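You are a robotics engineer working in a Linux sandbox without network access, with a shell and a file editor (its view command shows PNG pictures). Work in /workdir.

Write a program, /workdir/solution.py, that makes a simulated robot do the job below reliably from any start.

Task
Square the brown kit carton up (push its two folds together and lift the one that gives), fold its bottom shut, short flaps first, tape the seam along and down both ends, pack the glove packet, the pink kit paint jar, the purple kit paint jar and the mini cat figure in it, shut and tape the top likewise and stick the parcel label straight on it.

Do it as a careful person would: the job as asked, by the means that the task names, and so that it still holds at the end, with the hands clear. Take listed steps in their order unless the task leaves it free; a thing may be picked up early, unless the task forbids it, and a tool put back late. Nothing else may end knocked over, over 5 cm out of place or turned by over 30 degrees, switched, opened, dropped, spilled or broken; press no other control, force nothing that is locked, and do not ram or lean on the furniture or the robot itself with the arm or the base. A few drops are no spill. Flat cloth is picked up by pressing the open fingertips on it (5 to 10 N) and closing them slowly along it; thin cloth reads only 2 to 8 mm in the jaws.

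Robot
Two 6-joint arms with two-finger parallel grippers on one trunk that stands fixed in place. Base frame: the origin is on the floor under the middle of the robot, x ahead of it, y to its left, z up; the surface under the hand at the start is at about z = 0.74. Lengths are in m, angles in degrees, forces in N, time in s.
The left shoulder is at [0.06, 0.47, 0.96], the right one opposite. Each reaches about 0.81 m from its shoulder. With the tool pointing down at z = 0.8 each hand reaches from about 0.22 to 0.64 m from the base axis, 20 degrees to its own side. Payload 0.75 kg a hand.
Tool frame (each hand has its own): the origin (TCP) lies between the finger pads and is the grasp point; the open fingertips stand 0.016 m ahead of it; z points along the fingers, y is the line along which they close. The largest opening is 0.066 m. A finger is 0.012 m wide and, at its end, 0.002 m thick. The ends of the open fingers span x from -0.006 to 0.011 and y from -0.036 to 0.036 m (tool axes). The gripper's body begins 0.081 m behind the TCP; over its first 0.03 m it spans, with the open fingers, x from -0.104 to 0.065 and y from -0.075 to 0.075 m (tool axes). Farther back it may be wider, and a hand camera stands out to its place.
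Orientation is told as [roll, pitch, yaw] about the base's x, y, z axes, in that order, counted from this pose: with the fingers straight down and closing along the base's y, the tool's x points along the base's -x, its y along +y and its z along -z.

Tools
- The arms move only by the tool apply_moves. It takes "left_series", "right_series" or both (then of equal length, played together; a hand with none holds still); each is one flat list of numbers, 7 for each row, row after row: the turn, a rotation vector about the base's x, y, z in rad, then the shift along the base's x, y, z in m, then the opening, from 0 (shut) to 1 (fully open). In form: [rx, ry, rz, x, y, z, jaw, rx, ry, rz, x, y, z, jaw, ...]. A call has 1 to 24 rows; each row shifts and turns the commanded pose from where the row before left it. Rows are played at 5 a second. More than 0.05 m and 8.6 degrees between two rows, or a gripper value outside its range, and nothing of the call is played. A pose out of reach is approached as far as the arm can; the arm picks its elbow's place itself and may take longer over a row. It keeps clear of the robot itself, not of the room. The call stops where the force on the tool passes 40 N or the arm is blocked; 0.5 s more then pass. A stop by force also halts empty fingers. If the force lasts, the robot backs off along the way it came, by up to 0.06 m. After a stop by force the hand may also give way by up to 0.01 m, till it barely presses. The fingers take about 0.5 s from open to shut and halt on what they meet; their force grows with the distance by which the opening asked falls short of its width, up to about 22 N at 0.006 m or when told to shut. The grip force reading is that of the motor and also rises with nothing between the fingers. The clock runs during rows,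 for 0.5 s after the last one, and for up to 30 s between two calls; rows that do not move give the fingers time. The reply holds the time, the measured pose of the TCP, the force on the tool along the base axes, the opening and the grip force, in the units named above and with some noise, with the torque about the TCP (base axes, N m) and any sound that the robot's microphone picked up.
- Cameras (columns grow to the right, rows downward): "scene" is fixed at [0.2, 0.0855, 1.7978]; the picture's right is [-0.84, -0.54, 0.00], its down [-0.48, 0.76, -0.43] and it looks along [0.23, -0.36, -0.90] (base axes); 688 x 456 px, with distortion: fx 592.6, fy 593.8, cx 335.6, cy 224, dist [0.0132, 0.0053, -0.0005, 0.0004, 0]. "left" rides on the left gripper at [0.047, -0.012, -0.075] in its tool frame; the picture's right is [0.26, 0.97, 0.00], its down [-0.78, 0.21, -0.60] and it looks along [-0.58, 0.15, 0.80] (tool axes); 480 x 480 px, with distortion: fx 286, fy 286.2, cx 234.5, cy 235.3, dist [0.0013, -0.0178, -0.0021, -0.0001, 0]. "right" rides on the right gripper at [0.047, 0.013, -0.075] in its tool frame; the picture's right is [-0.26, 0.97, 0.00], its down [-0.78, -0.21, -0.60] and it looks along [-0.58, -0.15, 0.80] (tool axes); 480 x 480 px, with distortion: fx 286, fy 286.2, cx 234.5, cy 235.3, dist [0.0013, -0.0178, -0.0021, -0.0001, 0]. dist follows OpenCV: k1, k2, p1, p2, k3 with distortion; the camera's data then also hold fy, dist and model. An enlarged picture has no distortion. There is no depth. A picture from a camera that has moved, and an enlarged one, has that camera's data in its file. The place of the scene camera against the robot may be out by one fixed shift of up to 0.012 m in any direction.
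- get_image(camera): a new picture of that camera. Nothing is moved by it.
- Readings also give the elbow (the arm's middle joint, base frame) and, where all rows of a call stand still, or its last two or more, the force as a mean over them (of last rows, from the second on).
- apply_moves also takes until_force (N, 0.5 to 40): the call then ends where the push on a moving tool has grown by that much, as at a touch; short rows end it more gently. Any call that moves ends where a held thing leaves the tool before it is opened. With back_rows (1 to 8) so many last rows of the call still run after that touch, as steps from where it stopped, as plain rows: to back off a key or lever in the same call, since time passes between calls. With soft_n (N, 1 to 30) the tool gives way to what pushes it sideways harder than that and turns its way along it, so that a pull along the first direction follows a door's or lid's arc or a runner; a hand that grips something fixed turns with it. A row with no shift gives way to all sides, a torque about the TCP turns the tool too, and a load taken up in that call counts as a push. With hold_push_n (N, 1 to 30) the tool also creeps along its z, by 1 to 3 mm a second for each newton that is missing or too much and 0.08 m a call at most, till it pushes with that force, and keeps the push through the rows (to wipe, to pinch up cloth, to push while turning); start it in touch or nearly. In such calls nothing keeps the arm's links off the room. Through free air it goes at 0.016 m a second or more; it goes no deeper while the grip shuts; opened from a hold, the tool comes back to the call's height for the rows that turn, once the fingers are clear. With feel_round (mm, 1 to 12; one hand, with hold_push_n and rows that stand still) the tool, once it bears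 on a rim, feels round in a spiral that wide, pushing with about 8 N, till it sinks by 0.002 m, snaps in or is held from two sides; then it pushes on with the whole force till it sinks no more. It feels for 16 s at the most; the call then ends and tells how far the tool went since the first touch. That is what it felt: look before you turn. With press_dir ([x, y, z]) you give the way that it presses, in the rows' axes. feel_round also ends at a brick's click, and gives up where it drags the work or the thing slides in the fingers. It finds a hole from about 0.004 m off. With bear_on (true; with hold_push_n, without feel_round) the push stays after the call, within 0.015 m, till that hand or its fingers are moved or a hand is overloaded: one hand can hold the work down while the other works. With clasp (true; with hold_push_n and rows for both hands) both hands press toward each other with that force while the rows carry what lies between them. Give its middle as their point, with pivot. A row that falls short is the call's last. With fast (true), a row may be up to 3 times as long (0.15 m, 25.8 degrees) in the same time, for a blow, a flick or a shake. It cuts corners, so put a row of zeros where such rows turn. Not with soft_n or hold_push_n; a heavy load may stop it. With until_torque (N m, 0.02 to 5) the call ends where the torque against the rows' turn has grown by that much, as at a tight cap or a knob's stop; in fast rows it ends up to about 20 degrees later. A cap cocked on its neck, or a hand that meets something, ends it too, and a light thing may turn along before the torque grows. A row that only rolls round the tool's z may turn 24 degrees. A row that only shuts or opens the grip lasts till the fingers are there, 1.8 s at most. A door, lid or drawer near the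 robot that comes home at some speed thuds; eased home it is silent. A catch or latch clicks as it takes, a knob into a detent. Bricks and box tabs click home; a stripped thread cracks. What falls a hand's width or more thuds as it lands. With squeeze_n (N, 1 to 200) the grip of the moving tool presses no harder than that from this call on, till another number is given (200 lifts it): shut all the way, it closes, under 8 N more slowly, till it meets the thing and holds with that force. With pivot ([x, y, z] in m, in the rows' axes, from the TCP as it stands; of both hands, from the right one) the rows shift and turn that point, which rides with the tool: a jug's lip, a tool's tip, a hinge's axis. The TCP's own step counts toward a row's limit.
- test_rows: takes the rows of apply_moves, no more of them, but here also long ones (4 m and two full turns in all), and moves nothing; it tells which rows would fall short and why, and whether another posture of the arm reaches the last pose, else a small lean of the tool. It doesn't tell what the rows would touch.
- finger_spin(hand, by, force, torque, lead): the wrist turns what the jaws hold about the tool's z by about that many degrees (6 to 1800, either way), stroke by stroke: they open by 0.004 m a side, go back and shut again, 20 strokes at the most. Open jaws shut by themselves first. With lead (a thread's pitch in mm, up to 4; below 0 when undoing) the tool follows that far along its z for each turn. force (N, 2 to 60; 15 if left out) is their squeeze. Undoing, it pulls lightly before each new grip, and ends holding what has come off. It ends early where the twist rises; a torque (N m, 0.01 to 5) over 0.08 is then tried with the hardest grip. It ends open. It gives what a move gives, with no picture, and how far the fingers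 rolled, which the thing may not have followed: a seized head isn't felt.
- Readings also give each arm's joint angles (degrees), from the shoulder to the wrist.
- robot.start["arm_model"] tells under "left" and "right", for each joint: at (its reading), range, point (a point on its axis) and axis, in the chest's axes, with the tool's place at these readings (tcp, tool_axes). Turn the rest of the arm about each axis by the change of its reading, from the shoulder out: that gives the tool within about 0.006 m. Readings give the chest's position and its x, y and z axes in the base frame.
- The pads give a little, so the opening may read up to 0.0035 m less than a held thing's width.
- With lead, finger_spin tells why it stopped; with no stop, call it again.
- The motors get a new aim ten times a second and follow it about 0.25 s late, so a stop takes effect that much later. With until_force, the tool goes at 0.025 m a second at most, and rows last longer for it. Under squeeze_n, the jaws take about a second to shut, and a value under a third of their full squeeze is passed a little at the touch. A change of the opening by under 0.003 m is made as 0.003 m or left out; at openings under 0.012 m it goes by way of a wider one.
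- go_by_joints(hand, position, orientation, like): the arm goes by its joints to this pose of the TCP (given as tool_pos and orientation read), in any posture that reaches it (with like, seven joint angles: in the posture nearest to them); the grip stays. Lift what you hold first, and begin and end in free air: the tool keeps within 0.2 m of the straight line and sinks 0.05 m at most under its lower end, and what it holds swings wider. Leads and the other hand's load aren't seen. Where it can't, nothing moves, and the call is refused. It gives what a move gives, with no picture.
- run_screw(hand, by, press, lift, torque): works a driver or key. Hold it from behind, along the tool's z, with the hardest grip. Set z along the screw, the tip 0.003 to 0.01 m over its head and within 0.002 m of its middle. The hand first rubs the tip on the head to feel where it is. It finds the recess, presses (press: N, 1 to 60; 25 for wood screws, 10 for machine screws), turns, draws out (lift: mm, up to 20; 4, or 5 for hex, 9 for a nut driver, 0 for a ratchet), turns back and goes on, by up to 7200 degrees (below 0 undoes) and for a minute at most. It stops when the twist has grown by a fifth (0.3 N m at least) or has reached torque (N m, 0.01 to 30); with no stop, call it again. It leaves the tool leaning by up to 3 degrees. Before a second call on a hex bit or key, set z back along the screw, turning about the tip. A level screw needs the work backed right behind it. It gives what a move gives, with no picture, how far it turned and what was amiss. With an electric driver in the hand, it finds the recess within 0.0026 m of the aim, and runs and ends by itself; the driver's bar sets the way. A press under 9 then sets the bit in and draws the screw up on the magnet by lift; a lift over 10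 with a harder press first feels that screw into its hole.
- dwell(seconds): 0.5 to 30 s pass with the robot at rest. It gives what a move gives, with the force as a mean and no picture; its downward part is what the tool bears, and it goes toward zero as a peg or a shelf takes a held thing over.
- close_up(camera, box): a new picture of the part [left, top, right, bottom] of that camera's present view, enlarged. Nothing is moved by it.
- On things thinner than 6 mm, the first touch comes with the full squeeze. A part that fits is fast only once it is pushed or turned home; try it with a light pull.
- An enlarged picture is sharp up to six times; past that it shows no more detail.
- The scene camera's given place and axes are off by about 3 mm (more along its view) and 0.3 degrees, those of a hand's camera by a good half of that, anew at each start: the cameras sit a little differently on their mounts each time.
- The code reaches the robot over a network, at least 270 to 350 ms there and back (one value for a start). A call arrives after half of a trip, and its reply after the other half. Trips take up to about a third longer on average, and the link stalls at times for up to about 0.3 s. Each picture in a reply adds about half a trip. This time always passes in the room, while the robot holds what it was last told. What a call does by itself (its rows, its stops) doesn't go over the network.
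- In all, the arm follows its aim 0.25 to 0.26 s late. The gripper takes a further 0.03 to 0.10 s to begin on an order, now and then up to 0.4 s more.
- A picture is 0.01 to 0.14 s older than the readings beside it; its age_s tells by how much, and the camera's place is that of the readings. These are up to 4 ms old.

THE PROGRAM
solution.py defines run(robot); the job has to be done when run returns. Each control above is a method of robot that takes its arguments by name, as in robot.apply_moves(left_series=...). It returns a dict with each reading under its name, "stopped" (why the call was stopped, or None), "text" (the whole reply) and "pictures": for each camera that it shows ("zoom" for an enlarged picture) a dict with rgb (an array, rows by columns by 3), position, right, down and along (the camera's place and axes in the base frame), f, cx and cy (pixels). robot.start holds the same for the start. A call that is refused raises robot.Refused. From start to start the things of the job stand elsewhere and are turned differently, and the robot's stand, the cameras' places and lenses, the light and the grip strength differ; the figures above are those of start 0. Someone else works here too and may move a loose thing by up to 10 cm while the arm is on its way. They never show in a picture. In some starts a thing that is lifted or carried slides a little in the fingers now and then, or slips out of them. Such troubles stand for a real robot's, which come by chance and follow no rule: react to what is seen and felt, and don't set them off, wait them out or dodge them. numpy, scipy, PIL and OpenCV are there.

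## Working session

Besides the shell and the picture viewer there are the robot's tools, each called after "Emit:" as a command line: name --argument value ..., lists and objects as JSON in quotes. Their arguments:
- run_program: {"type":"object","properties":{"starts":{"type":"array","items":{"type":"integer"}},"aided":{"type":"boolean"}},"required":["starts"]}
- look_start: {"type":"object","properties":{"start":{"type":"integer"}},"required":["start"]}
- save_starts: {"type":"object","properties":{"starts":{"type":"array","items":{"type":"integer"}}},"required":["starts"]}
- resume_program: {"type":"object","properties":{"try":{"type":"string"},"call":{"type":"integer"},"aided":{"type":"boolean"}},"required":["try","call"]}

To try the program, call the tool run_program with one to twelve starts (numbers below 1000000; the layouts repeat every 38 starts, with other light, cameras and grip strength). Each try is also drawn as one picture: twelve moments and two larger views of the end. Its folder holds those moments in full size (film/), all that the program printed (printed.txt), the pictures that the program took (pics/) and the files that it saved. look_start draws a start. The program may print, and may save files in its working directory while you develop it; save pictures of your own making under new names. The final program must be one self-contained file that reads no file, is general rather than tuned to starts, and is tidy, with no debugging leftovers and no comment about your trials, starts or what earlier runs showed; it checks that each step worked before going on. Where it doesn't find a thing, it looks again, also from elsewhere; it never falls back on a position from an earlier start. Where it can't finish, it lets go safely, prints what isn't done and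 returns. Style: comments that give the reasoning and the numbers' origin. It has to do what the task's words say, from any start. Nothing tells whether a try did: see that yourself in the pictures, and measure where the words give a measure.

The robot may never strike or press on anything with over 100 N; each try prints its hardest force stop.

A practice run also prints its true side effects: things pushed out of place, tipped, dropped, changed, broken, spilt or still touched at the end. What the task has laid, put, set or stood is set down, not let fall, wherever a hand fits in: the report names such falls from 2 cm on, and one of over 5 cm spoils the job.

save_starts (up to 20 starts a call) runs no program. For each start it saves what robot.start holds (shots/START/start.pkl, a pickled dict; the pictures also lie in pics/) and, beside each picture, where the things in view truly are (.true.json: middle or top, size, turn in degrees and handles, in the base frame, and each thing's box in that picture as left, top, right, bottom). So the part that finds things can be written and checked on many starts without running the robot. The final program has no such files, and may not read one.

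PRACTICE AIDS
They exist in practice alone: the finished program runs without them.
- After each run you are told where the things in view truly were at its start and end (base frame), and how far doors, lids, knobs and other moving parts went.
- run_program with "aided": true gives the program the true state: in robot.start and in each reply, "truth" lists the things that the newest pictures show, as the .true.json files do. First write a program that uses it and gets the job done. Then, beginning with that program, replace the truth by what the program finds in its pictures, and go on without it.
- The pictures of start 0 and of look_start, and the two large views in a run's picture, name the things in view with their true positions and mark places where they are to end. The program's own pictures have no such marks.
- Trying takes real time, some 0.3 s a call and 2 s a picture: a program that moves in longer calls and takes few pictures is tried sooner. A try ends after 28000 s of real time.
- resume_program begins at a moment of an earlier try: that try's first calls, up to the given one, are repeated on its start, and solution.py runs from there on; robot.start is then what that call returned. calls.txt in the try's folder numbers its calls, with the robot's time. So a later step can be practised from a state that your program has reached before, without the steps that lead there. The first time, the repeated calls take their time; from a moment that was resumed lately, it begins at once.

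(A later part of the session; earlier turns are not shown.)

```bash
cd /workdir; mkdir -p dev v; cat > dev/mont.py <<'E'
import sys, cv2, numpy as np
def mont(files, out, cols=3, w=None, labels=None):
    ims=[cv2.imread(f) if isinstance(f,str) else f for f in files]
    if w: ims=[cv2.resize(i,(w,int(i.shape[0]*w/i.shape[1])),interpolation=cv2.INTER_AREA if i.shape[1]>w else cv2.INTER_CUBIC) for i in ims]
    H=max(i.shape[0] for i in ims); W=max(i.shape[1] for i in ims)
    rows=(len(ims)+cols-1)//cols
    o=np.zeros((rows*H,cols*W,3),np.uint8)
    for k,i in enumerate(ims):
        i=i.copy()
        l=labels[k] if labels else (files[k][-28:] if isinstance(files[k],str) else str(k))
        cv2.putText(i,l,(3,14),0,0.45,(0,0,0),3);cv2.putText(i,l,(3,14),0,0.45,(0,255,255),1)
        o[k//cols*H:k//cols*H+i.shape[0],k%cols*W:k%cols*W+i.shape[1]]=i
    cv2.imwrite(out,o)
if __name__=='__main__':
    mont(sys.argv[4:],sys.argv[1],int(sys.argv[2]),int(sys.argv[3]) or None)
E
python3 dev/mont.py v/a.png 3 600 $(for i in 0 1 2 3 4 5 6 7 8 9 10 11; do echo shots/$i/pics/000_scene.png; done)
python3 dev/mont.py v/b.png 3 600 $(for i in $(seq 12 23); do echo shots/$i/pics/000_scene.png; done)
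python3 - <<'E'
import json,pickle,numpy as np
for s in range(38):
    T={}
    for c in ['scene','left','right']:
        d=json.load(open(f'shots/{s}/pics/000_{c}.true.json'))
        if s==0 and c=='scene': print(d.keys())
        for t in d['things']:
            k=t['name']+(str(t.get('centre')) if 'jar' in t['name'] else '')
            T[k]=t
    st=pickle.load(open(f'shots/{s}/start.pkl','rb'))
    c=T.get('brown kit carton')
    print(s,'carton',c and (c['centre'],c['size'],c['yaw']), 'cam',np.round(st['pictures']['scene']['position'],2), st['pictures']['scene']['rgb'].shape, round(st['pictures']['scene']['f']))
    for k,t in T.items():
        if 'carton' not in k: print('      ',t['name'],t['centre'],t['size'],t['yaw'])
E
```

```text
dict_keys(['time_s', 'things'])
0 carton ([0.394, -0.225, 0.742], [0.22, 0.101, 0.004], -93.0) cam [0.2  0.09 1.8 ] (456, 688, 3) 593
       glove packet [0.366, 0.15, 0.753] [0.09, 0.048, 0.026] -45.0
       kit paint jar [0.597, -0.104, 0.765] [0.048, 0.048, 0.05] -164.0
       kit paint jar [0.449, 0.024, 0.765] [0.048, 0.048, 0.05] -121.0
       mini cat figure [0.365, -0.004, 0.778] [0.048, 0.031, 0.077] 121.0
       parcel label [0.599, 0.048, 0.815] [0.076, 0.114, 0.0] -102.0
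       label feeder [0.624, 0.043, 0.777] [0.12, 0.118, 0.075] -102.0
1 carton ([0.492, -0.237, 0.742], [0.22, 0.101, 0.004], -112.0) cam [0.39 0.57 1.46] (456, 688, 3) 490
       glove packet [0.354, 0.099, 0.753] [0.09, 0.048, 0.026] 71.0
       kit paint jar [0.335, -0.077, 0.765] [0.048, 0.048, 0.05] -112.0
       kit paint jar [0.38, 0.191, 0.765] [0.048, 0.048, 0.05] -3.0
       mini cat figure [0.491, 0.069, 0.778] [0.048, 0.031, 0.077] 104.0
       parcel label [0.483, 0.2, 0.815] [0.076, 0.114, 0.0] -108.0
       label feeder [0.507, 0.192, 0.777] [0.12, 0.118, 0.075] -108.0
2 carton ([0.441, -0.138, 0.742], [0.22, 0.101, 0.004], -67.0) cam [0.29 0.19 1.79] (456, 688, 3) 426
       glove packet [0.371, 0.073, 0.753] [0.09, 0.048, 0.026] -167.0
       kit paint jar [0.451, 0.357, 0.765] [0.048, 0.048, 0.05] 67.0
       kit paint jar [0.526, 0.165, 0.765] [0.048, 0.048, 0.05] 108.0
       mini cat figure [0.541, 0.087, 0.778] [0.048, 0.031, 0.077] 166.0
       parcel label [0.653, 0.187, 0.815] [0.076, 0.114, 0.0] -104.0
       label feeder [0.678, 0.18, 0.777] [0.12, 0.118, 0.075] -104.0
3 carton ([0.443, -0.247, 0.742], [0.22, 0.101, 0.004], -85.0) cam [0.19 0.09 1.73] (456, 688, 3) 509
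       glove packet [0.301, -0.063, 0.753] [0.09, 0.048, 0.026] -104.0
       kit paint jar [0.382, -0.05, 0.765] [0.048, 0.048, 0.05] 103.0
       kit paint jar [0.455, 0.175, 0.765] [0.048, 0.048, 0.05] -64.0
       mini cat figure [0.351, 0.068, 0.778] [0.048, 0.031, 0.077] -15.0
       parcel label [0.515, -0.009, 0.815] [0.076, 0.114, 0.0] -78.0
       label feeder [0.541, -0.004, 0.777] [0.12, 0.118, 0.075] -78.0
4 carton None cam [ 0.11 -0.17  2.11] (456, 688, 3) 616
       glove packet [0.406, 0.068, 0.753] [0.09, 0.048, 0.026] -18.0
       kit paint jar [0.506, 0.037, 0.765] [0.048, 0.048, 0.05] -179.0
       kit paint jar [0.345, 0.178, 0.765] [0.048, 0.048, 0.05] 126.0
       mini cat figure [0.316, 0.018, 0.778] [0.048, 0.031, 0.077] 3.0
       parcel label [0.479, 0.243, 0.815] [0.076, 0.114, 0.0] -89.0
       label feeder [0.505, 0.243, 0.777] [0.12, 0.118, 0.075] -89.0
5 carton ([0.424, -0.156, 0.742], [0.22, 0.101, 0.004], -90.0) cam [0.21 0.06 1.76] (456, 688, 3) 570
       glove packet [0.295, 0.053, 0.753] [0.09, 0.048, 0.026] 60.0
       kit paint jar [0.433, 0.094, 0.765] [0.048, 0.048, 0.05] -130.0
       kit paint jar [0.581, -0.019, 0.765] [0.048, 0.048, 0.05] 121.0
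       mini cat figure [0.489, 0.275, 0.778] [0.048, 0.031, 0.077] 71.0
       parcel label [0.6, 0.133, 0.815] [0.076, 0.114, 0.0] -95.0
6 carton ([0.396, -0.014, 0.742], [0.22, 0.101, 0.004], -108.0) cam [0.14 0.14 1.85] (456, 688, 3) 549
       glove packet [0.352, 0.351, 0.753] [0.09, 0.048, 0.026] 67.0
       kit paint jar [0.338, 0.231, 0.765] [0.048, 0.048, 0.05] 96.0
       kit paint jar [0.474, 0.252, 0.765] [0.048, 0.048, 0.05] -142.0
       mini cat figure [0.442, 0.174, 0.778] [0.048, 0.031, 0.077] -100.0
       parcel label [0.602, 0.171, 0.815] [0.076, 0.114, 0.0] -111.0
       label feeder [0.627, 0.162, 0.777] [0.12, 0.118, 0.075] -111.0
7 carton ([0.417, -0.251, 0.742], [0.22, 0.101, 0.004], -78.0) cam [0.25 0.12 1.96] (456, 688, 3) 616
       glove packet [0.494, -0.038, 0.753] [0.09, 0.048, 0.026] 94.0
       kit paint jar [0.52, 0.164, 0.765] [0.048, 0.048, 0.05] -27.0
       kit paint jar [0.619, -0.094, 0.765] [0.048, 0.048, 0.05] -123.0
       mini cat figure [0.375, 0.024, 0.778] [0.048, 0.031, 0.077] 122.0
       parcel label [0.617, 0.068, 0.815] [0.076, 0.114, 0.0] -84.0
       red tape gun [0.487, -0.636, 0.769] [0.307, 0.125, 0.058] -10.0
8 carton None cam [-0.08  0.15  2.27] (456, 688, 3) 616
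       glove packet [0.405, -0.028, 0.753] [0.09, 0.048, 0.026] -121.0
       kit paint jar [0.345, 0.146, 0.765] [0.048, 0.048, 0.05] -37.0
       kit paint jar [0.453, 0.15, 0.765] [0.048, 0.048, 0.05] 31.0
       mini cat figure [0.544, -0.041, 0.778] [0.048, 0.031, 0.077] -8.0
       parcel label [0.585, 0.077, 0.815] [0.076, 0.114, 0.0] -78.0
       leaflet [0.78, -0.342, 0.873] [0.42, 0.193, 0.265] -87.0
       red tape gun [0.463, -0.647, 0.769] [0.307, 0.125, 0.058] 7.0
9 carton ([0.443, -0.163, 0.742], [0.22, 0.101, 0.004], -105.0) cam [0.19 0.08 1.75] (456, 688, 3) 487
       glove packet [0.293, 0.053, 0.753] [0.09, 0.048, 0.026] -111.0
       kit paint jar [0.363, 0.148, 0.765] [0.048, 0.048, 0.05] 179.0
       kit paint jar [0.454, 0.163, 0.765] [0.048, 0.048, 0.05] -75.0
       mini cat figure [0.407, 0.045, 0.778] [0.048, 0.031, 0.077] 51.0
       parcel label [0.558, 0.132, 0.815] [0.076, 0.114, 0.0] -62.0
       label feeder [0.581, 0.144, 0.777] [0.12, 0.118, 0.075] -62.0
10 carton None cam [0.29 0.05 1.73] (456, 688, 3) 514
       glove packet [0.38, 0.165, 0.753] [0.09, 0.048, 0.026] 102.0
       kit paint jar [0.592, 0.019, 0.765] [0.048, 0.048, 0.05] -49.0
       kit paint jar [0.388, 0.039, 0.765] [0.048, 0.048, 0.05] 171.0
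       mini cat figure [0.475, 0.086, 0.778] [0.048, 0.031, 0.077] 109.0
       parcel label [0.585, 0.148, 0.815] [0.076, 0.114, 0.0] -68.0
       leaflet [0.791, -0.152, 0.873] [0.42, 0.193, 0.265] -92.0
11 carton ([0.372, -0.192, 0.742], [0.22, 0.101, 0.004], -88.0) cam [ 0.06 -0.09  1.71] (456, 688, 3) 542
       glove packet [0.438, 0.097, 0.753] [0.09, 0.048, 0.026] 149.0
       kit paint jar [0.41, -0.016, 0.765] [0.048, 0.048, 0.05] 34.0
       kit paint jar [0.459, 0.19, 0.765] [0.048, 0.048, 0.05] 15.0
       mini cat figure [0.279, 0.001, 0.778] [0.048, 0.031, 0.077] 65.0
       parcel label [0.567, 0.134, 0.815] [0.076, 0.114, 0.0] -72.0
       label feeder [0.592, 0.142, 0.777] [0.12, 0.118, 0.075] -72.0
12 carton None cam [ 0.27 -0.14  1.8 ] (456, 688, 3) 545
       glove packet [0.447, 0.049, 0.753] [0.09, 0.048, 0.026] 79.0
       kit paint jar [0.326, 0.16, 0.765] [0.048, 0.048, 0.05] -100.0
       kit paint jar [0.396, 0.249, 0.765] [0.048, 0.048, 0.05] 69.0
       mini cat figure [0.53, 0.012, 0.778] [0.048, 0.031, 0.077] -90.0
       parcel label [0.614, 0.107, 0.815] [0.076, 0.114, 0.0] -86.0
       label feeder [0.64, 0.109, 0.777] [0.12, 0.118, 0.075] -86.0
13 carton None cam [ 0.32 -0.05  1.76] (456, 688, 3) 464
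       glove packet [0.431, 0.08, 0.753] [0.09, 0.048, 0.026] -43.0
       kit paint jar [0.597, 0.017, 0.765] [0.048, 0.048, 0.05] 12.0
       kit paint jar [0.448, 0.176, 0.765] [0.048, 0.048, 0.05] -86.0
       mini cat figure [0.32, -0.01, 0.778] [0.048, 0.031, 0.077] 138.0
       parcel label [0.561, 0.196, 0.815] [0.076, 0.114, 0.0] -84.0
       label feeder [0.587, 0.199, 0.777] [0.12, 0.118, 0.075] -84.0
14 carton ([0.474, -0.205, 0.742], [0.22, 0.101, 0.004], -90.0) cam [ 0.27 -0.72  1.54] (456, 688, 3) 616
       glove packet [0.331, -0.039, 0.753] [0.09, 0.048, 0.026] 128.0
       kit paint jar [0.524, -0.02, 0.765] [0.048, 0.048, 0.05] -102.0
       kit paint jar [0.45, 0.169, 0.765] [0.048, 0.048, 0.05] 29.0
       mini cat figure [0.309, 0.1, 0.778] [0.048, 0.031, 0.077] 25.0
       parcel label [0.594, 0.095, 0.815] [0.076, 0.114, 0.0] -90.0
       label feeder [0.62, 0.095, 0.777] [0.12, 0.118, 0.075] -90.0
15 carton ([0.443, -0.274, 0.742], [0.22, 0.101, 0.004], -100.0) cam [0.29 0.06 1.8 ] (456, 688, 3) 438
       glove packet [0.524, 0.24, 0.753] [0.09, 0.048, 0.026] -35.0
       kit paint jar [0.543, -0.066, 0.765] [0.048, 0.048, 0.05] -164.0
       kit paint jar [0.409, -0.051, 0.765] [0.048, 0.048, 0.05] 119.0
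       mini cat figure [0.633, -0.126, 0.778] [0.048, 0.031, 0.077] -2.0
       parcel label [0.598, 0.078, 0.815] [0.076, 0.114, 0.0] -114.0
       label feeder [0.621, 0.067, 0.777] [0.12, 0.118, 0.075] -114.0
16 carton ([0.385, -0.13, 0.742], [0.22, 0.101, 0.004], -118.0) cam [0.26 0.02 1.77] (456, 688, 3) 529
       glove packet [0.338, 0.055, 0.753] [0.09, 0.048, 0.026] 16.0
       kit paint jar [0.302, 0.169, 0.765] [0.048, 0.048, 0.05] -1.0
       kit paint jar [0.552, -0.043, 0.765] [0.048, 0.048, 0.05] -31.0
       mini cat figure [0.303, 0.273, 0.778] [0.048, 0.031, 0.077] 119.0
       parcel label [0.413, 0.189, 0.815] [0.076, 0.114, 0.0] -82.0
       label feeder [0.439, 0.192, 0.777] [0.12, 0.118, 0.075] -82.0
17 carton ([0.402, -0.195, 0.742], [0.22, 0.101, 0.004], -78.0) cam [ 0.23 -0.39  1.73] (456, 688, 3) 553
       glove packet [0.402, 0.042, 0.753] [0.09, 0.048, 0.026] 52.0
       kit paint jar [0.351, 0.228, 0.765] [0.048, 0.048, 0.05] 155.0
       kit paint jar [0.304, 0.112, 0.765] [0.048, 0.048, 0.05] -158.0
       mini cat figure [0.479, 0.254, 0.778] [0.048, 0.031, 0.077] -74.0
       parcel label [0.527, 0.053, 0.815] [0.076, 0.114, 0.0] -61.0
       label feeder [0.549, 0.065, 0.777] [0.12, 0.118, 0.075] -61.0
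18 carton ([0.472, -0.206, 0.742], [0.22, 0.101, 0.004], -78.0) cam [ 0.26 -0.34  1.79] (456, 688, 3) 616
       glove packet [0.349, 0.324, 0.753] [0.09, 0.048, 0.026] -36.0
       kit paint jar [0.342, 0.198, 0.765] [0.048, 0.048, 0.05] 164.0
       kit paint jar [0.354, -0.02, 0.765] [0.048, 0.048, 0.05] 60.0
       mini cat figure [0.475, 0.011, 0.778] [0.048, 0.031, 0.077] 127.0
       parcel label [0.574, 0.144, 0.815] [0.076, 0.114, 0.0] -88.0
       label feeder [0.6, 0.146, 0.777] [0.12, 0.118, 0.075] -88.0
19 carton ([0.474, -0.205, 0.742], [0.22, 0.101, 0.004], -90.0) cam [0.29 0.1  1.75] (456, 688, 3) 491
       glove packet [0.335, 0.062, 0.753] [0.09, 0.048, 0.026] 143.0
       kit paint jar [0.561, -0.038, 0.765] [0.048, 0.048, 0.05] -10.0
       kit paint jar [0.43, 0.113, 0.765] [0.048, 0.048, 0.05] -25.0
       mini cat figure [0.547, 0.196, 0.778] [0.048, 0.031, 0.077] 175.0
       parcel label [0.594, 0.095, 0.815] [0.076, 0.114, 0.0] -90.0
       label feeder [0.62, 0.095, 0.777] [0.12, 0.118, 0.075] -90.0
20 carton ([0.464, -0.145, 0.742], [0.22, 0.101, 0.004], -104.0) cam [ 0.23 -0.35  1.77] (456, 688, 3) 616
       glove packet [0.346, 0.185, 0.753] [0.09, 0.048, 0.026] 166.0
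       kit paint jar [0.467, 0.113, 0.765] [0.048, 0.048, 0.05] 133.0
       kit paint jar [0.564, 0.289, 0.765] [0.048, 0.048, 0.05] 110.0
       mini cat figure [0.475, 0.025, 0.778] [0.048, 0.031, 0.077] 101.0
       parcel label [0.63, 0.152, 0.815] [0.076, 0.114, 0.0] -70.0
       label feeder [0.655, 0.161, 0.777] [0.12, 0.118, 0.075] -70.0
21 carton ([0.473, -0.185, 0.742], [0.22, 0.101, 0.004], -61.0) cam [-0.04  0.59  1.76] (456, 688, 3) 599
       glove packet [0.365, 0.209, 0.753] [0.09, 0.048, 0.026] -141.0
       kit paint jar [0.451, 0.105, 0.765] [0.048, 0.048, 0.05] -33.0
       kit paint jar [0.519, 0.218, 0.765] [0.048, 0.048, 0.05] -166.0
       mini cat figure [0.413, 0.35, 0.778] [0.048, 0.031, 0.077] 113.0
       parcel label [0.589, 0.099, 0.815] [0.076, 0.114, 0.0] -79.0
22 carton ([0.429, -0.134, 0.742], [0.22, 0.101, 0.004], -65.0) cam [0.12 0.21 2.12] (456, 688, 3) 616
       glove packet [0.333, 0.192, 0.753] [0.09, 0.048, 0.026] -41.0
       kit paint jar [0.489, 0.203, 0.765] [0.048, 0.048, 0.05] 27.0
       kit paint jar [0.426, 0.076, 0.765] [0.048, 0.048, 0.05] 73.0
       mini cat figure [0.353, 0.372, 0.778] [0.048, 0.031, 0.077] 6.0
       parcel label [0.609, 0.17, 0.815] [0.076, 0.114, 0.0] -116.0
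23 carton ([0.408, -0.199, 0.742], [0.22, 0.101, 0.004], -91.0) cam [ 0.09 -0.01  2.1 ] (456, 688, 3) 616
       glove packet [0.45, 0.05, 0.753] [0.09, 0.048, 0.026] -91.0
       kit paint jar [0.438, 0.267, 0.765] [0.048, 0.048, 0.05] -74.0
       kit paint jar [0.354, 0.148, 0.765] [0.048, 0.048, 0.05] 44.0
       mini cat figure [0.478, 0.164, 0.778] [0.048, 0.031, 0.077] -81.0
       parcel label [0.602, 0.06, 0.815] [0.076, 0.114, 0.0] -88.0
       label feeder [0.628, 0.061, 0.777] [0.12, 0.118, 0.075] -88.0
24 carton None cam [ 0.29 -0.19  1.76] (456, 688, 3) 513
       glove packet [0.395, 0.072, 0.753] [0.09, 0.048, 0.026] 177.0
       kit paint jar [0.641, -0.117, 0.765] [0.048, 0.048, 0.05] 115.0
       kit paint jar [0.54, -0.091, 0.765] [0.048, 0.048, 0.05] 109.0
       mini cat figure [0.425, -0.025, 0.778] [0.048, 0.031, 0.077] 52.0
       parcel label [0.582, 0.072, 0.815] [0.076, 0.114, 0.0] -94.0
       label feeder [0.608, 0.07, 0.777] [0.12, 0.118, 0.075] -94.0
25 carton ([0.391, -0.065, 0.742], [0.22, 0.101, 0.004], -89.0) cam [0.2  0.15 1.82] (456, 688, 3) 495
       glove packet [0.464, 0.112, 0.753] [0.09, 0.048, 0.026] -78.0
       kit paint jar [0.572, 0.025, 0.765] [0.048, 0.048, 0.05] 48.0
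       kit paint jar [0.384, 0.395, 0.765] [0.048, 0.048, 0.05] -8.0
       mini cat figure [0.43, 0.25, 0.778] [0.048, 0.031, 0.077] 177.0
       parcel label [0.549, 0.254, 0.815] [0.076, 0.114, 0.0] -56.0
       label feeder [0.57, 0.268, 0.777] [0.12, 0.118, 0.075] -56.0
26 carton ([0.446, -0.204, 0.742], [0.22, 0.101, 0.004], -93.0) cam [0.2  0.03 1.8 ] (456, 688, 3) 487
       glove packet [0.394, 0.276, 0.753] [0.09, 0.048, 0.026] 160.0
       kit paint jar [0.289, 0.208, 0.765] [0.048, 0.048, 0.05] -54.0
       kit paint jar [0.497, 0.002, 0.765] [0.048, 0.048, 0.05] -1.0
       mini cat figure [0.414, -0.057, 0.778] [0.048, 0.031, 0.077] 25.0
       parcel label [0.544, 0.145, 0.815] [0.076, 0.114, 0.0] -90.0
       label feeder [0.57, 0.145, 0.777] [0.12, 0.118, 0.075] -90.0
27 carton ([0.424, -0.255, 0.742], [0.22, 0.101, 0.004], -90.0) cam [ 0.24 -0.11  1.8 ] (456, 688, 3) 555
       glove packet [0.4, 0.017, 0.753] [0.09, 0.048, 0.026] 10.0
       kit paint jar [0.482, 0.177, 0.765] [0.048, 0.048, 0.05] -88.0
       kit paint jar [0.306, 0.015, 0.765] [0.048, 0.048, 0.05] -105.0
       mini cat figure [0.401, 0.197, 0.778] [0.048, 0.031, 0.077] -173.0
       parcel label [0.544, 0.045, 0.815] [0.076, 0.114, 0.0] -90.0
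       label feeder [0.57, 0.045, 0.777] [0.12, 0.118, 0.075] -90.0
28 carton ([0.383, -0.104, 0.742], [0.22, 0.101, 0.004], -55.0) cam [0.06 0.01 2.11] (456, 688, 3) 616
       glove packet [0.408, 0.203, 0.753] [0.09, 0.048, 0.026] 128.0
       kit paint jar [0.544, 0.03, 0.765] [0.048, 0.048, 0.05] -162.0
       kit paint jar [0.431, 0.341, 0.765] [0.048, 0.048, 0.05] -88.0
       mini cat figure [0.505, 0.353, 0.778] [0.048, 0.031, 0.077] -16.0
       parcel label [0.512, 0.186, 0.815] [0.076, 0.114, 0.0] -96.0
       label feeder [0.538, 0.183, 0.777] [0.12, 0.118, 0.075] -96.0
29 carton ([0.422, -0.236, 0.742], [0.22, 0.101, 0.004], -58.0) cam [ 0.1  -0.04  1.83] (456, 688, 3) 542
       glove packet [0.328, 0.167, 0.753] [0.09, 0.048, 0.026] -9.0
       kit paint jar [0.502, -0.039, 0.765] [0.048, 0.048, 0.05] 161.0
       kit paint jar [0.382, 0.315, 0.765] [0.048, 0.048, 0.05] -118.0
       mini cat figure [0.384, -0.018, 0.778] [0.048, 0.031, 0.077] -10.0
       parcel label [0.431, 0.119, 0.815] [0.076, 0.114, 0.0] -93.0
       label feeder [0.457, 0.118, 0.777] [0.12, 0.118, 0.075] -93.0
30 carton ([0.443, -0.301, 0.742], [0.22, 0.101, 0.004], -104.0) cam [-0.15  0.36  1.92] (456, 688, 3) 616
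       glove packet [0.321, 0.128, 0.753] [0.09, 0.048, 0.026] -11.0
       kit paint jar [0.33, -0.113, 0.765] [0.048, 0.048, 0.05] -42.0
       kit paint jar [0.531, 0.176, 0.765] [0.048, 0.048, 0.05] -106.0
       mini cat figure [0.515, -0.133, 0.778] [0.048, 0.031, 0.077] -91.0
       parcel label [0.474, 0.006, 0.815] [0.076, 0.114, 0.0] -58.0
       label feeder [0.496, 0.02, 0.777] [0.12, 0.118, 0.075] -58.0
31 carton ([0.386, -0.28, 0.742], [0.22, 0.101, 0.004], -61.0) cam [0.16 0.02 1.78] (456, 688, 3) 476
       glove packet [0.331, -0.059, 0.753] [0.09, 0.048, 0.026] -159.0
       kit paint jar [0.467, 0.012, 0.765] [0.048, 0.048, 0.05] 171.0
       kit paint jar [0.323, 0.225, 0.765] [0.048, 0.048, 0.05] -114.0
       mini cat figure [0.49, -0.06, 0.778] [0.048, 0.031, 0.077] -172.0
       parcel label [0.427, 0.132, 0.815] [0.076, 0.114, 0.0] -81.0
       label feeder [0.453, 0.136, 0.777] [0.12, 0.118, 0.075] -81.0
32 carton None cam [ 0.23 -0.9   1.39] (456, 688, 3) 616
       glove packet [0.381, -0.085, 0.753] [0.09, 0.048, 0.026] -146.0
       kit paint jar [0.557, -0.031, 0.765] [0.048, 0.048, 0.05] -141.0
       kit paint jar [0.373, 0.179, 0.765] [0.048, 0.048, 0.05] -76.0
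       mini cat figure [0.537, -0.126, 0.778] [0.048, 0.031, 0.077] 79.0
       parcel label [0.545, 0.103, 0.815] [0.076, 0.114, 0.0] -104.0
       label feeder [0.571, 0.097, 0.777] [0.12, 0.118, 0.075] -104.0
33 carton ([0.371, -0.231, 0.742], [0.22, 0.101, 0.004], -91.0) cam [ 0.04 -0.1   1.78] (456, 688, 3) 570
       glove packet [0.427, -0.017, 0.753] [0.09, 0.048, 0.026] -95.0
       kit paint jar [0.592, -0.11, 0.765] [0.048, 0.048, 0.05] -27.0
       kit paint jar [0.315, 0.116, 0.765] [0.048, 0.048, 0.05] -82.0
       mini cat figure [0.393, 0.172, 0.778] [0.048, 0.031, 0.077] -75.0
       parcel label [0.544, 0.045, 0.815] [0.076, 0.114, 0.0] -90.0
       label feeder [0.57, 0.045, 0.777] [0.12, 0.118, 0.075] -90.0
34 carton ([0.337, -0.13, 0.742], [0.22, 0.101, 0.004], -85.0) cam [-0.08 -0.01  2.1 ] (456, 688, 3) 616
       glove packet [0.339, 0.131, 0.753] [0.09, 0.048, 0.026] -43.0
       kit paint jar [0.391, 0.276, 0.765] [0.048, 0.048, 0.05] 157.0
       kit paint jar [0.451, 0.077, 0.765] [0.048, 0.048, 0.05] 100.0
       mini cat figure [0.294, 0.23, 0.778] [0.048, 0.031, 0.077] 0.0
       parcel label [0.582, 0.225, 0.815] [0.076, 0.114, 0.0] -91.0
       label feeder [0.608, 0.225, 0.777] [0.12, 0.118, 0.075] -91.0
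35 carton ([0.474, -0.105, 0.742], [0.22, 0.101, 0.004], -90.0) cam [ 0.15 -0.35  2.09] (456, 688, 3) 616
       glove packet [0.44, 0.348, 0.753] [0.09, 0.048, 0.026] 91.0
       kit paint jar [0.566, 0.042, 0.765] [0.048, 0.048, 0.05] 7.0
       kit paint jar [0.497, 0.235, 0.765] [0.048, 0.048, 0.05] 35.0
       mini cat figure [0.352, 0.304, 0.778] [0.048, 0.031, 0.077] -99.0
       parcel label [0.594, 0.195, 0.815] [0.076, 0.114, 0.0] -90.0
       label feeder [0.62, 0.195, 0.777] [0.12, 0.118, 0.075] -90.0
36 carton ([0.421, -0.123, 0.742], [0.22, 0.101, 0.004], -95.0) cam [ 0.25 -0.16  1.8 ] (456, 688, 3) 464
       glove packet [0.367, 0.214, 0.753] [0.09, 0.048, 0.026] 125.0
       kit paint jar [0.462, 0.388, 0.765] [0.048, 0.048, 0.05] -38.0
       kit paint jar [0.478, 0.063, 0.765] [0.048, 0.048, 0.05] -57.0
       mini cat figure [0.366, 0.07, 0.778] [0.048, 0.031, 0.077] -58.0
       parcel label [0.649, 0.135, 0.815] [0.076, 0.114, 0.0] -84.0
       label feeder [0.675, 0.138, 0.777] [0.12, 0.118, 0.075] -84.0
37 carton ([0.406, -0.257, 0.742], [0.22, 0.101, 0.004], -56.0) cam [ 0.06 -0.17  1.8 ] (456, 688, 3) 611
       glove packet [0.417, 0.078, 0.753] [0.09, 0.048, 0.026] -22.0
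       kit paint jar [0.564, -0.084, 0.765] [0.048, 0.048, 0.05] -109.0
       kit paint jar [0.435, -0.036, 0.765] [0.048, 0.048, 0.05] 28.0
       mini cat figure [0.317, 0.328, 0.778] [0.048, 0.031, 0.077] -75.0
       parcel label [0.594, 0.123, 0.815] [0.076, 0.114, 0.0] -54.0
       label feeder [0.615, 0.138, 0.777] [0.12, 0.118, 0.075] -54.0
```

View /workdir/v/a.png

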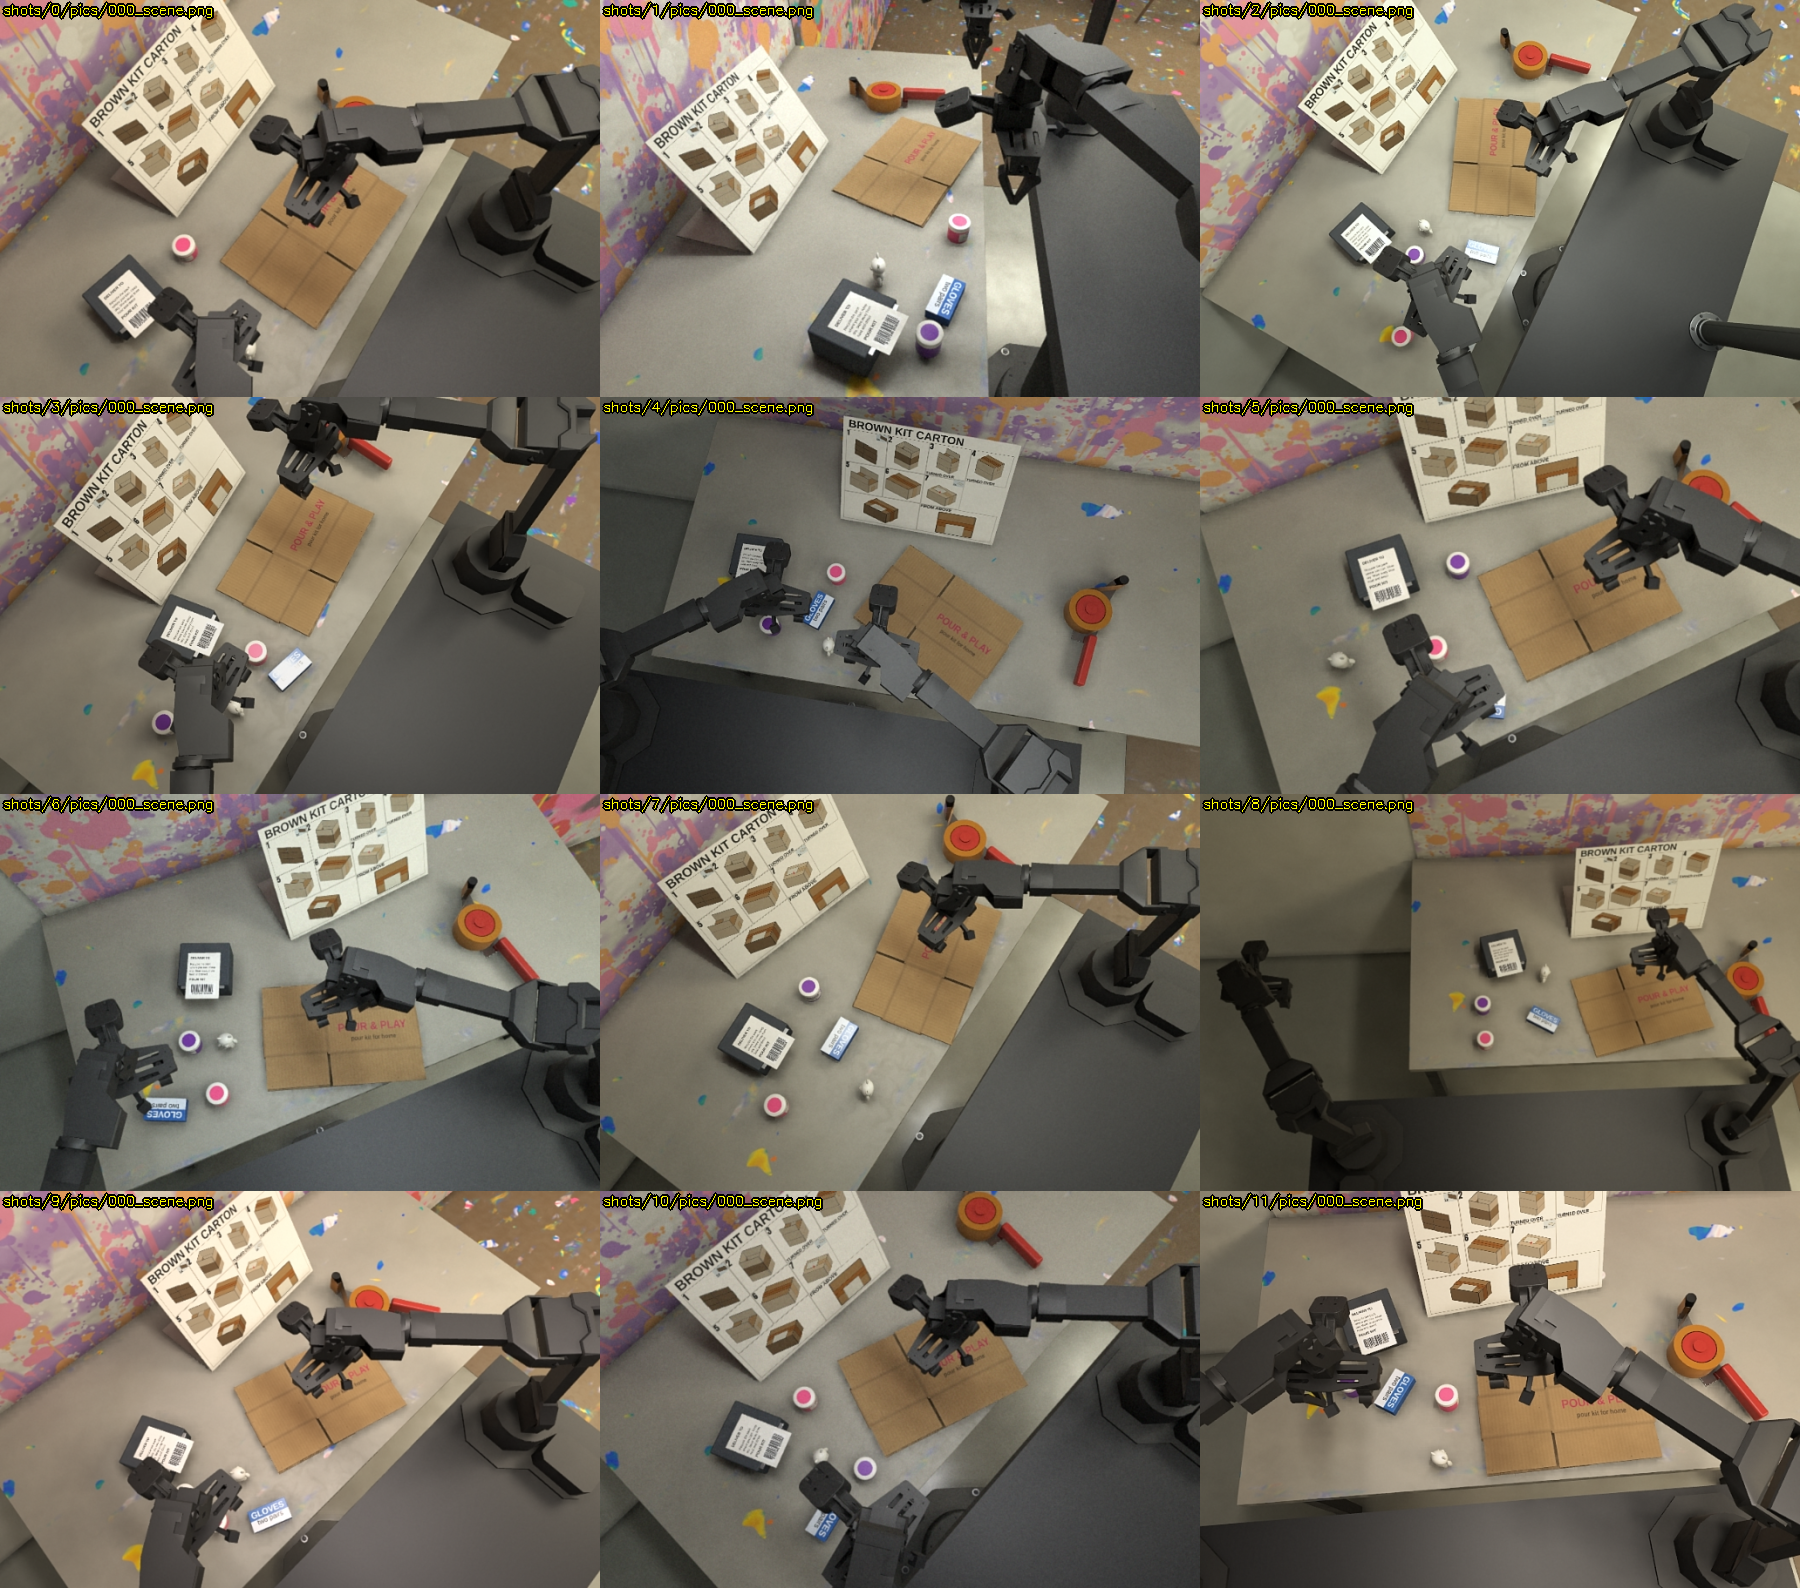

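```bash
cd /workdir; cat > solution.py <<'E'
import numpy as np, cv2, json
from scipy.spatial.transform import Rotation as Ro
R0=np.diag([-1.,1,-1])
def Rof(o): return Ro.from_euler('xyz',o,degrees=True).as_matrix()@R0
def ori(R): return list(Ro.from_matrix(R@R0.T).as_euler('xyz',degrees=True))
def proj(p,P):
    d=np.array(P)-p['position']; z=d@p['along']
    return p['cx']+p['f']*(d@p['right'])/z, p['cy']+p['f']*(d@p['down'])/z
def run(robot):
    print([m for m in dir(robot) if not m.startswith('_')])
    s=robot.start
    for t in s['truth']: print(t)
    r=robot.go_by_joints(hand='right',position=[0.25,-0.45,1.15],orientation=[0,0,0]); print(r['text']); print(r.keys())
    r=robot.go_by_joints(hand='left',position=[0.25,0.45,1.15],orientation=[0,0,0])
    r=robot.get_image(camera='scene'); print(r['text']); print(r.keys())
    p=r['pictures']['scene']
    for t in r['truth']:
        print(t)
        if t['name'] in('leaflet','red tape gun','label feeder') and 'box' in t:
            b=t['box']; b=[max(0,b[0]-5),max(0,b[1]-5),min(687,b[2]+5),min(455,b[3]+5)]
            z=robot.close_up(camera='scene',box=b); print(z['text'], z['pictures']['zoom']['rgb'].shape)
    r=robot.apply_moves(right_series=[0,0,0,0,0,0,1]); print(r['text']); print(r.keys(), r['pictures'].keys())
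    print(robot.test_rows(right_series=[0,0,0,0.3,0,0,1]))
    r=robot.go_by_joints(hand='right',position=[0.55,-0.3,1.0],orientation=[0,-30,0]); print(r['text'])
    r=robot.get_image(camera='right')
    for b in ([0,0,240,240],[240,0,479,240],[120,120,360,360]):
        robot.close_up(camera='right',box=b)
E
```

```text
(no output)
```

Emit:
run_program --starts '[4]' --aided true

```text
start 4: the program ran to its end; ended at 10 s after 10 calls; force stops 0; side effects: none; picture: runs/004_start4/film.png
truly, at the start (base frame, m): glove packet middle [0.406, 0.068, 0.753], turned -18.0 degrees; brown kit carton inside top [0.427, -0.156, 0.818], turned -118.0 degrees; kit paint jar middle [0.506, 0.037, 0.765], turned -179.0 degrees; kit paint jar middle [0.345, 0.178, 0.765], turned 126.0 degrees; mini cat figure middle [0.316, 0.018, 0.778], turned 3.0 degrees; parcel label middle [0.479, 0.243, 0.815], turned -89.0 degrees; label feeder middle [0.505, 0.243, 0.777], turned -89.0 degrees; brown kit carton left bottom flap middle [0.408, -0.106, 0.748], turned to 0.0 degrees (shut 90.0, open 0.0); brown kit carton front bottom flap middle [0.388, -0.136, 0.742], turned to 0.0 degrees (shut 90.0, open 0.0); brown kit carton back bottom flap middle [0.319, -0.268, 0.751], turned to 0.0 degrees (shut 90.0, open 0.0); brown kit carton left wall middle [0.483, -0.146, 0.748], turned to 2.0 degrees (shut 90.0, open 0.0); brown kit carton back wall middle [0.397, -0.31, 0.751], turned to 178.0 degrees (shut 90.0, open 0.0); brown kit carton left top flap middle [0.558, -0.185, 0.748], turned to 0.0 degrees (shut 90.0, open 0.0); brown kit carton front top flap middle [0.545, -0.218, 0.742], turned to 0.0 degrees (shut 90.0, open 0.0); brown kit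 carton back top flap middle [0.476, -0.351, 0.751], turned to 0.0 degrees (shut 90.0, open 0.0)
truly, at the end (base frame, m): glove packet middle [0.406, 0.068, 0.753], turned -18.0 degrees; brown kit carton inside top [0.427, -0.156, 0.818], turned -118.0 degrees; kit paint jar middle [0.506, 0.037, 0.765], turned -179.0 degrees; kit paint jar middle [0.345, 0.178, 0.765], turned 126.0 degrees; mini cat figure middle [0.316, 0.018, 0.778], turned 3.0 degrees; parcel label middle [0.479, 0.243, 0.815], turned -89.0 degrees; brown kit carton back top flap middle [0.476, -0.351, 0.751], turned to 0.0 degrees (shut 90.0, open 0.0); brown kit carton front top flap middle [0.545, -0.218, 0.742], turned to 0.0 degrees (shut 90.0, open 0.0); brown kit carton left top flap middle [0.558, -0.185, 0.748], turned to 0.0 degrees (shut 90.0, open 0.0); brown kit carton back wall middle [0.397, -0.31, 0.751], turned to 178.0 degrees (shut 90.0, open 0.0); brown kit carton left wall middle [0.483, -0.146, 0.748], turned to 2.0 degrees (shut 90.0, open 0.0); leaflet middle [0.762, -0.151, 0.873], turned -91.0 degrees; brown kit carton back bottom flap middle [0.319, -0.268, 0.751], turned to 0.0 degrees (shut 90.0, open 0.0); brown kit carton front bottom flap middle [0.388, -0.136, 0.742], turned to 0.0 degrees (shut 90.0, open 0.0); brown kit carton left bottom flap middle [0.408, -0.106, 0.748], turned to 0.0 degrees (shut 90.0, open 0.0); red tape gun middle [0.473, -0.619, 0.769], turned -11.0 degrees
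truly, parts that move: brown kit carton left bottom flap turns from 90 (shut) to 0 (open) degrees: 0 at the start, 0 to 0 on the way, 0 at the end; brown kit carton front bottom flap turns from 90 (shut) to 0 (open) degrees: 0 at the start, 0 to 0 on the way, 0 at the end; brown kit carton back bottom flap turns from 90 (shut) to 0 (open) degrees: 0 at the start, 0 to 0 on the way, 0 at the end; brown kit carton left wall turns from 90 (shut) to 0 (open) degrees: 2 at the start, 2 to 2 on the way, 2 at the end; brown kit carton back wall turns from 90 (shut) to 0 (open) degrees: 178 at the start, 178 to 178 on the way, 178 at the end; brown kit carton left top flap turns from 90 (shut) to 0 (open) degrees: 0 at the start, 0 to 0 on the way, 0 at the end; brown kit carton front top flap turns from 90 (shut) to 0 (open) degrees: 0 at the start, 0 to 0 on the way, 0 at the end; brown kit carton back top flap turns from 90 (shut) to 0 (open) degrees: 0 at the start, 0 to 0 on the way, 0 at the end
 'right hand would fall short: row 1 (row 1: joint 5 at its end (1 is at the shoulder); short by 0.026 m and 0.0 degrees; no clear posture reaches the last pose from here; it does with the tool turned by [21.0, -21.0, 0.0] degrees about the base axes)', 'right hand would fall short': 'row 1 (row 1: joint 5 at its end (1 is at the shoulder); short by 0.026 m and 0.0 degrees; no clear posture reaches the last pose from here; it does with the tool turned by [21.0, -21.0, 0.0] degrees about the base axes)', 'truth': [{'name': 'glove packet', 'centre': [0.406, 0.068, 0.753], 'size': [0.09, 0.048, 0.026], 'yaw': -18.0, 'tilt': 0, 'foot_top_z': [0.74, 0.766]}, {'name': 'brown kit carton inside', 'top': [0.427, -0.156, 0.818], 'size': [0.208, 0.138], 'yaw': -118.0}, {'name': 'kit paint jar',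 'centre': [0.506, 0.037, 0.765], 'size': [0.048, 0.048, 0.05], 'yaw': -179.0, 'tilt': 0, 'foot_top_z': [0.74, 0.79]}, {'name': 'kit paint jar', 'centre': [0.345, 0.178, 0.765], 'size': [0.048, 0.048, 0.05], 'yaw': 126.0, 'tilt': 0, 'foot_top_z': [0.74, 0.79]}, {'name': 'mini cat figure', 'centre': [0.316, 0.018, 0.778], 'size': [0.048, 0.031, 0.077], 'yaw': 3.0, 'tilt': 0, 'foot_top_z': [0.74, 0.817]}, {'name': 'parcel label', 'centre': [0.479, 0.243, 0.815], 'size': [0.076, 0.114, 0.0], 'yaw': -89.0, 'tilt': 0, 'foot_top_z': [0.814, 0.816]}, {'name': 'brown kit carton back bottom flap', 'centre': [0.319, -0.268, 0.751], 'handles': [[0.276, -0.286, 0.751]], 'moves': 'turns', 'axis': [-0.46, -0.89, 0.0], 'pivot': [0.352, -0.286, 0.751], 'now': 0.0, 'shut_open': [90.0, 0.0]}, {'name': 'brown kit carton back wall', 'centre': [0.397, -0.31, 0.751], 'moves': 'turns', 'axis': [-0.89, 0.46, 0.0], 'pivot': [0.346, -0.407, 0.749], 'now': 178.0, 'shut_open': [90.0, 0.0]}], 'pictures': {}}
t: 7.9
left_tool_pos: [0.2534, 0.4491, 1.1462]
left_orientation: [0.1, 1.0, -0.1]
left_wrist_force: [4.5, -1.4, 3.3]
left_wrist_torque: [-0.05, -0.07, 0.03]
left_grip_width: 0.066
left_finger_force: 0.0
left_joint angles: [6.2, -27.9, 0.0, 99.8, 0.0, 109.0, 6.0]
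left_elbow: [-0.0269, 0.4791, 1.253]
right_tool_pos: [0.545, -0.3029, 0.9916]
right_orientation: [-0.8, -28.4, 0.4]
right_wrist_force: [-8.1, -3.8, -1.2]
right_wrist_torque: [-0.09, 0.26, -0.05]
right_grip_width: 0.066
right_finger_force: 0.0
right_joint angles: [23.4, 14.6, 0.0, 88.5, -14.6, 51.7, 29.7]
right_elbow: [0.182, -0.417, 1.235]
chest position: [0.0002, -0.0002, 0.9601]
chest axes: [[1.0, 0.0, 0.0], [0.0, 1.0, 0.0], [0.0, 0.0, 1.0]]
```

```bash
cd /workdir; ls runs/004_start4 runs/004_start4/pics; cat runs/004_start4/calls.txt; grep -v "carton" runs/004_start4/printed.txt | cut -c1-400 | grep -v "^left_\|^right_\|^chest"
```

```text
runs/004_start4:
calls.txt
film
film.png
pics
printed.txt
solution.py

runs/004_start4/pics:
000_left.json
000_left.png
000_right.json
000_right.png
000_scene.json
000_scene.png
003_scene.json
003_scene.png
007_right.json
007_right.png
008_zoom.json
008_zoom.png
009_zoom.json
009_zoom.png
010_zoom.json
010_zoom.png
1 1.9 s go_by_joints
2 3.9 s go_by_joints
3 4.2 s get_image
4 5.4 s apply_moves
5 5.7 s test_rows
6 7.9 s go_by_joints
7 8.2 s get_image
8 8.6 s close_up
9 9.1 s close_up
10 9.5 s close_up
['Refused', 'start']
{'name': 'glove packet', 'centre': [0.406, 0.068, 0.753], 'size': [0.09, 0.048, 0.026], 'yaw': -18.0, 'tilt': 0, 'foot_top_z': [0.74, 0.766]}
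{'name': 'kit paint jar', 'centre': [0.506, 0.037, 0.765], 'size': [0.048, 0.048, 0.05], 'yaw': -179.0, 'tilt': 0, 'foot_top_z': [0.74, 0.79]}
{'name': 'kit paint jar', 'centre': [0.345, 0.178, 0.765], 'size': [0.048, 0.048, 0.05], 'yaw': 126.0, 'tilt': 0, 'foot_top_z': [0.74, 0.79]}
{'name': 'mini cat figure', 'centre': [0.316, 0.018, 0.778], 'size': [0.048, 0.031, 0.077], 'yaw': 3.0, 'tilt': 0, 'foot_top_z': [0.74, 0.817]}
{'name': 'parcel label', 'centre': [0.479, 0.243, 0.815], 'size': [0.076, 0.114, 0.0], 'yaw': -89.0, 'tilt': 0, 'foot_top_z': [0.814, 0.816]}
{'name': 'label feeder', 'centre': [0.505, 0.243, 0.777], 'size': [0.12, 0.118, 0.075], 'yaw': -89.0, 'tilt': 0, 'foot_top_z': [0.74, 0.815]}
t: 1.9
dict_keys(['stopped', 'text', 't', 'left_tool_pos', 'left_orientation', 'left_wrist_force', 'left_wrist_torque', 'left_grip_width', 'left_finger_force', 'left_joint angles', 'left_elbow', 'right_tool_pos', 'right_orientation', 'right_wrist_force', 'right_wrist_torque', 'right_grip_width', 'right_finger_force', 'right_joint angles', 'right_elbow', 'chest position', 'chest axes', 'truth', 'pictures'
taken
dict_keys(['stopped', 'text', 'taken', 'truth', 'pictures'])
{'name': 'glove packet', 'centre': [0.406, 0.068, 0.753], 'size': [0.09, 0.048, 0.026], 'yaw': -18.0, 'tilt': 0, 'foot_top_z': [0.74, 0.766]}
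{'name': 'kit paint jar', 'centre': [0.506, 0.037, 0.765], 'size': [0.048, 0.048, 0.05], 'yaw': -179.0, 'tilt': 0, 'foot_top_z': [0.74, 0.79]}
{'name': 'kit paint jar', 'centre': [0.345, 0.178, 0.765], 'size': [0.048, 0.048, 0.05], 'yaw': 126.0, 'tilt': 0, 'foot_top_z': [0.74, 0.79]}
{'name': 'mini cat figure', 'centre': [0.316, 0.018, 0.778], 'size': [0.048, 0.031, 0.077], 'yaw': 3.0, 'tilt': 0, 'foot_top_z': [0.74, 0.817]}
{'name': 'parcel label', 'centre': [0.479, 0.243, 0.815], 'size': [0.076, 0.114, 0.0], 'yaw': -89.0, 'tilt': 0, 'foot_top_z': [0.814, 0.816]}
t: 5.4
right joints allow a turn about the tool's z of: [170.0, -180.0]
dict_keys(['stopped', 'text', 't', 'left_tool_pos', 'left_orientation', 'left_wrist_force', 'left_mean force', 'left_wrist_torque', 'left_grip_width', 'left_finger_force', 'left_joint angles', 'left_elbow', 'right_tool_pos', 'right_orientation', 'right_wrist_force', 'right_mean force', 'right_wrist_torque', 'right_grip_width', 'right_finger_force', 'right_joint angles', 'right_elbow', "right joint
t: 7.9
```

```bash
cd /workdir; python3 dev/mont.py v/a.png 2 700 runs/004_start4/pics/003_scene.png runs/004_start4/pics/007_right.png runs/004_start4/pics/008_zoom.png runs/004_start4/pics/010_zoom.png; cat runs/004_start4/pics/010_zoom.json
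```

```text
{"position": [0.4687, -0.2891, 1.0346], "right": [0.223, 0.9684, 0.1112], "down": [0.3956, -0.1942, 0.8976], "along": [0.8909, -0.1562, -0.4265], "f": 569.9, "cx": 228.9, "cy": 229.6, "age_s": 0.037}
```

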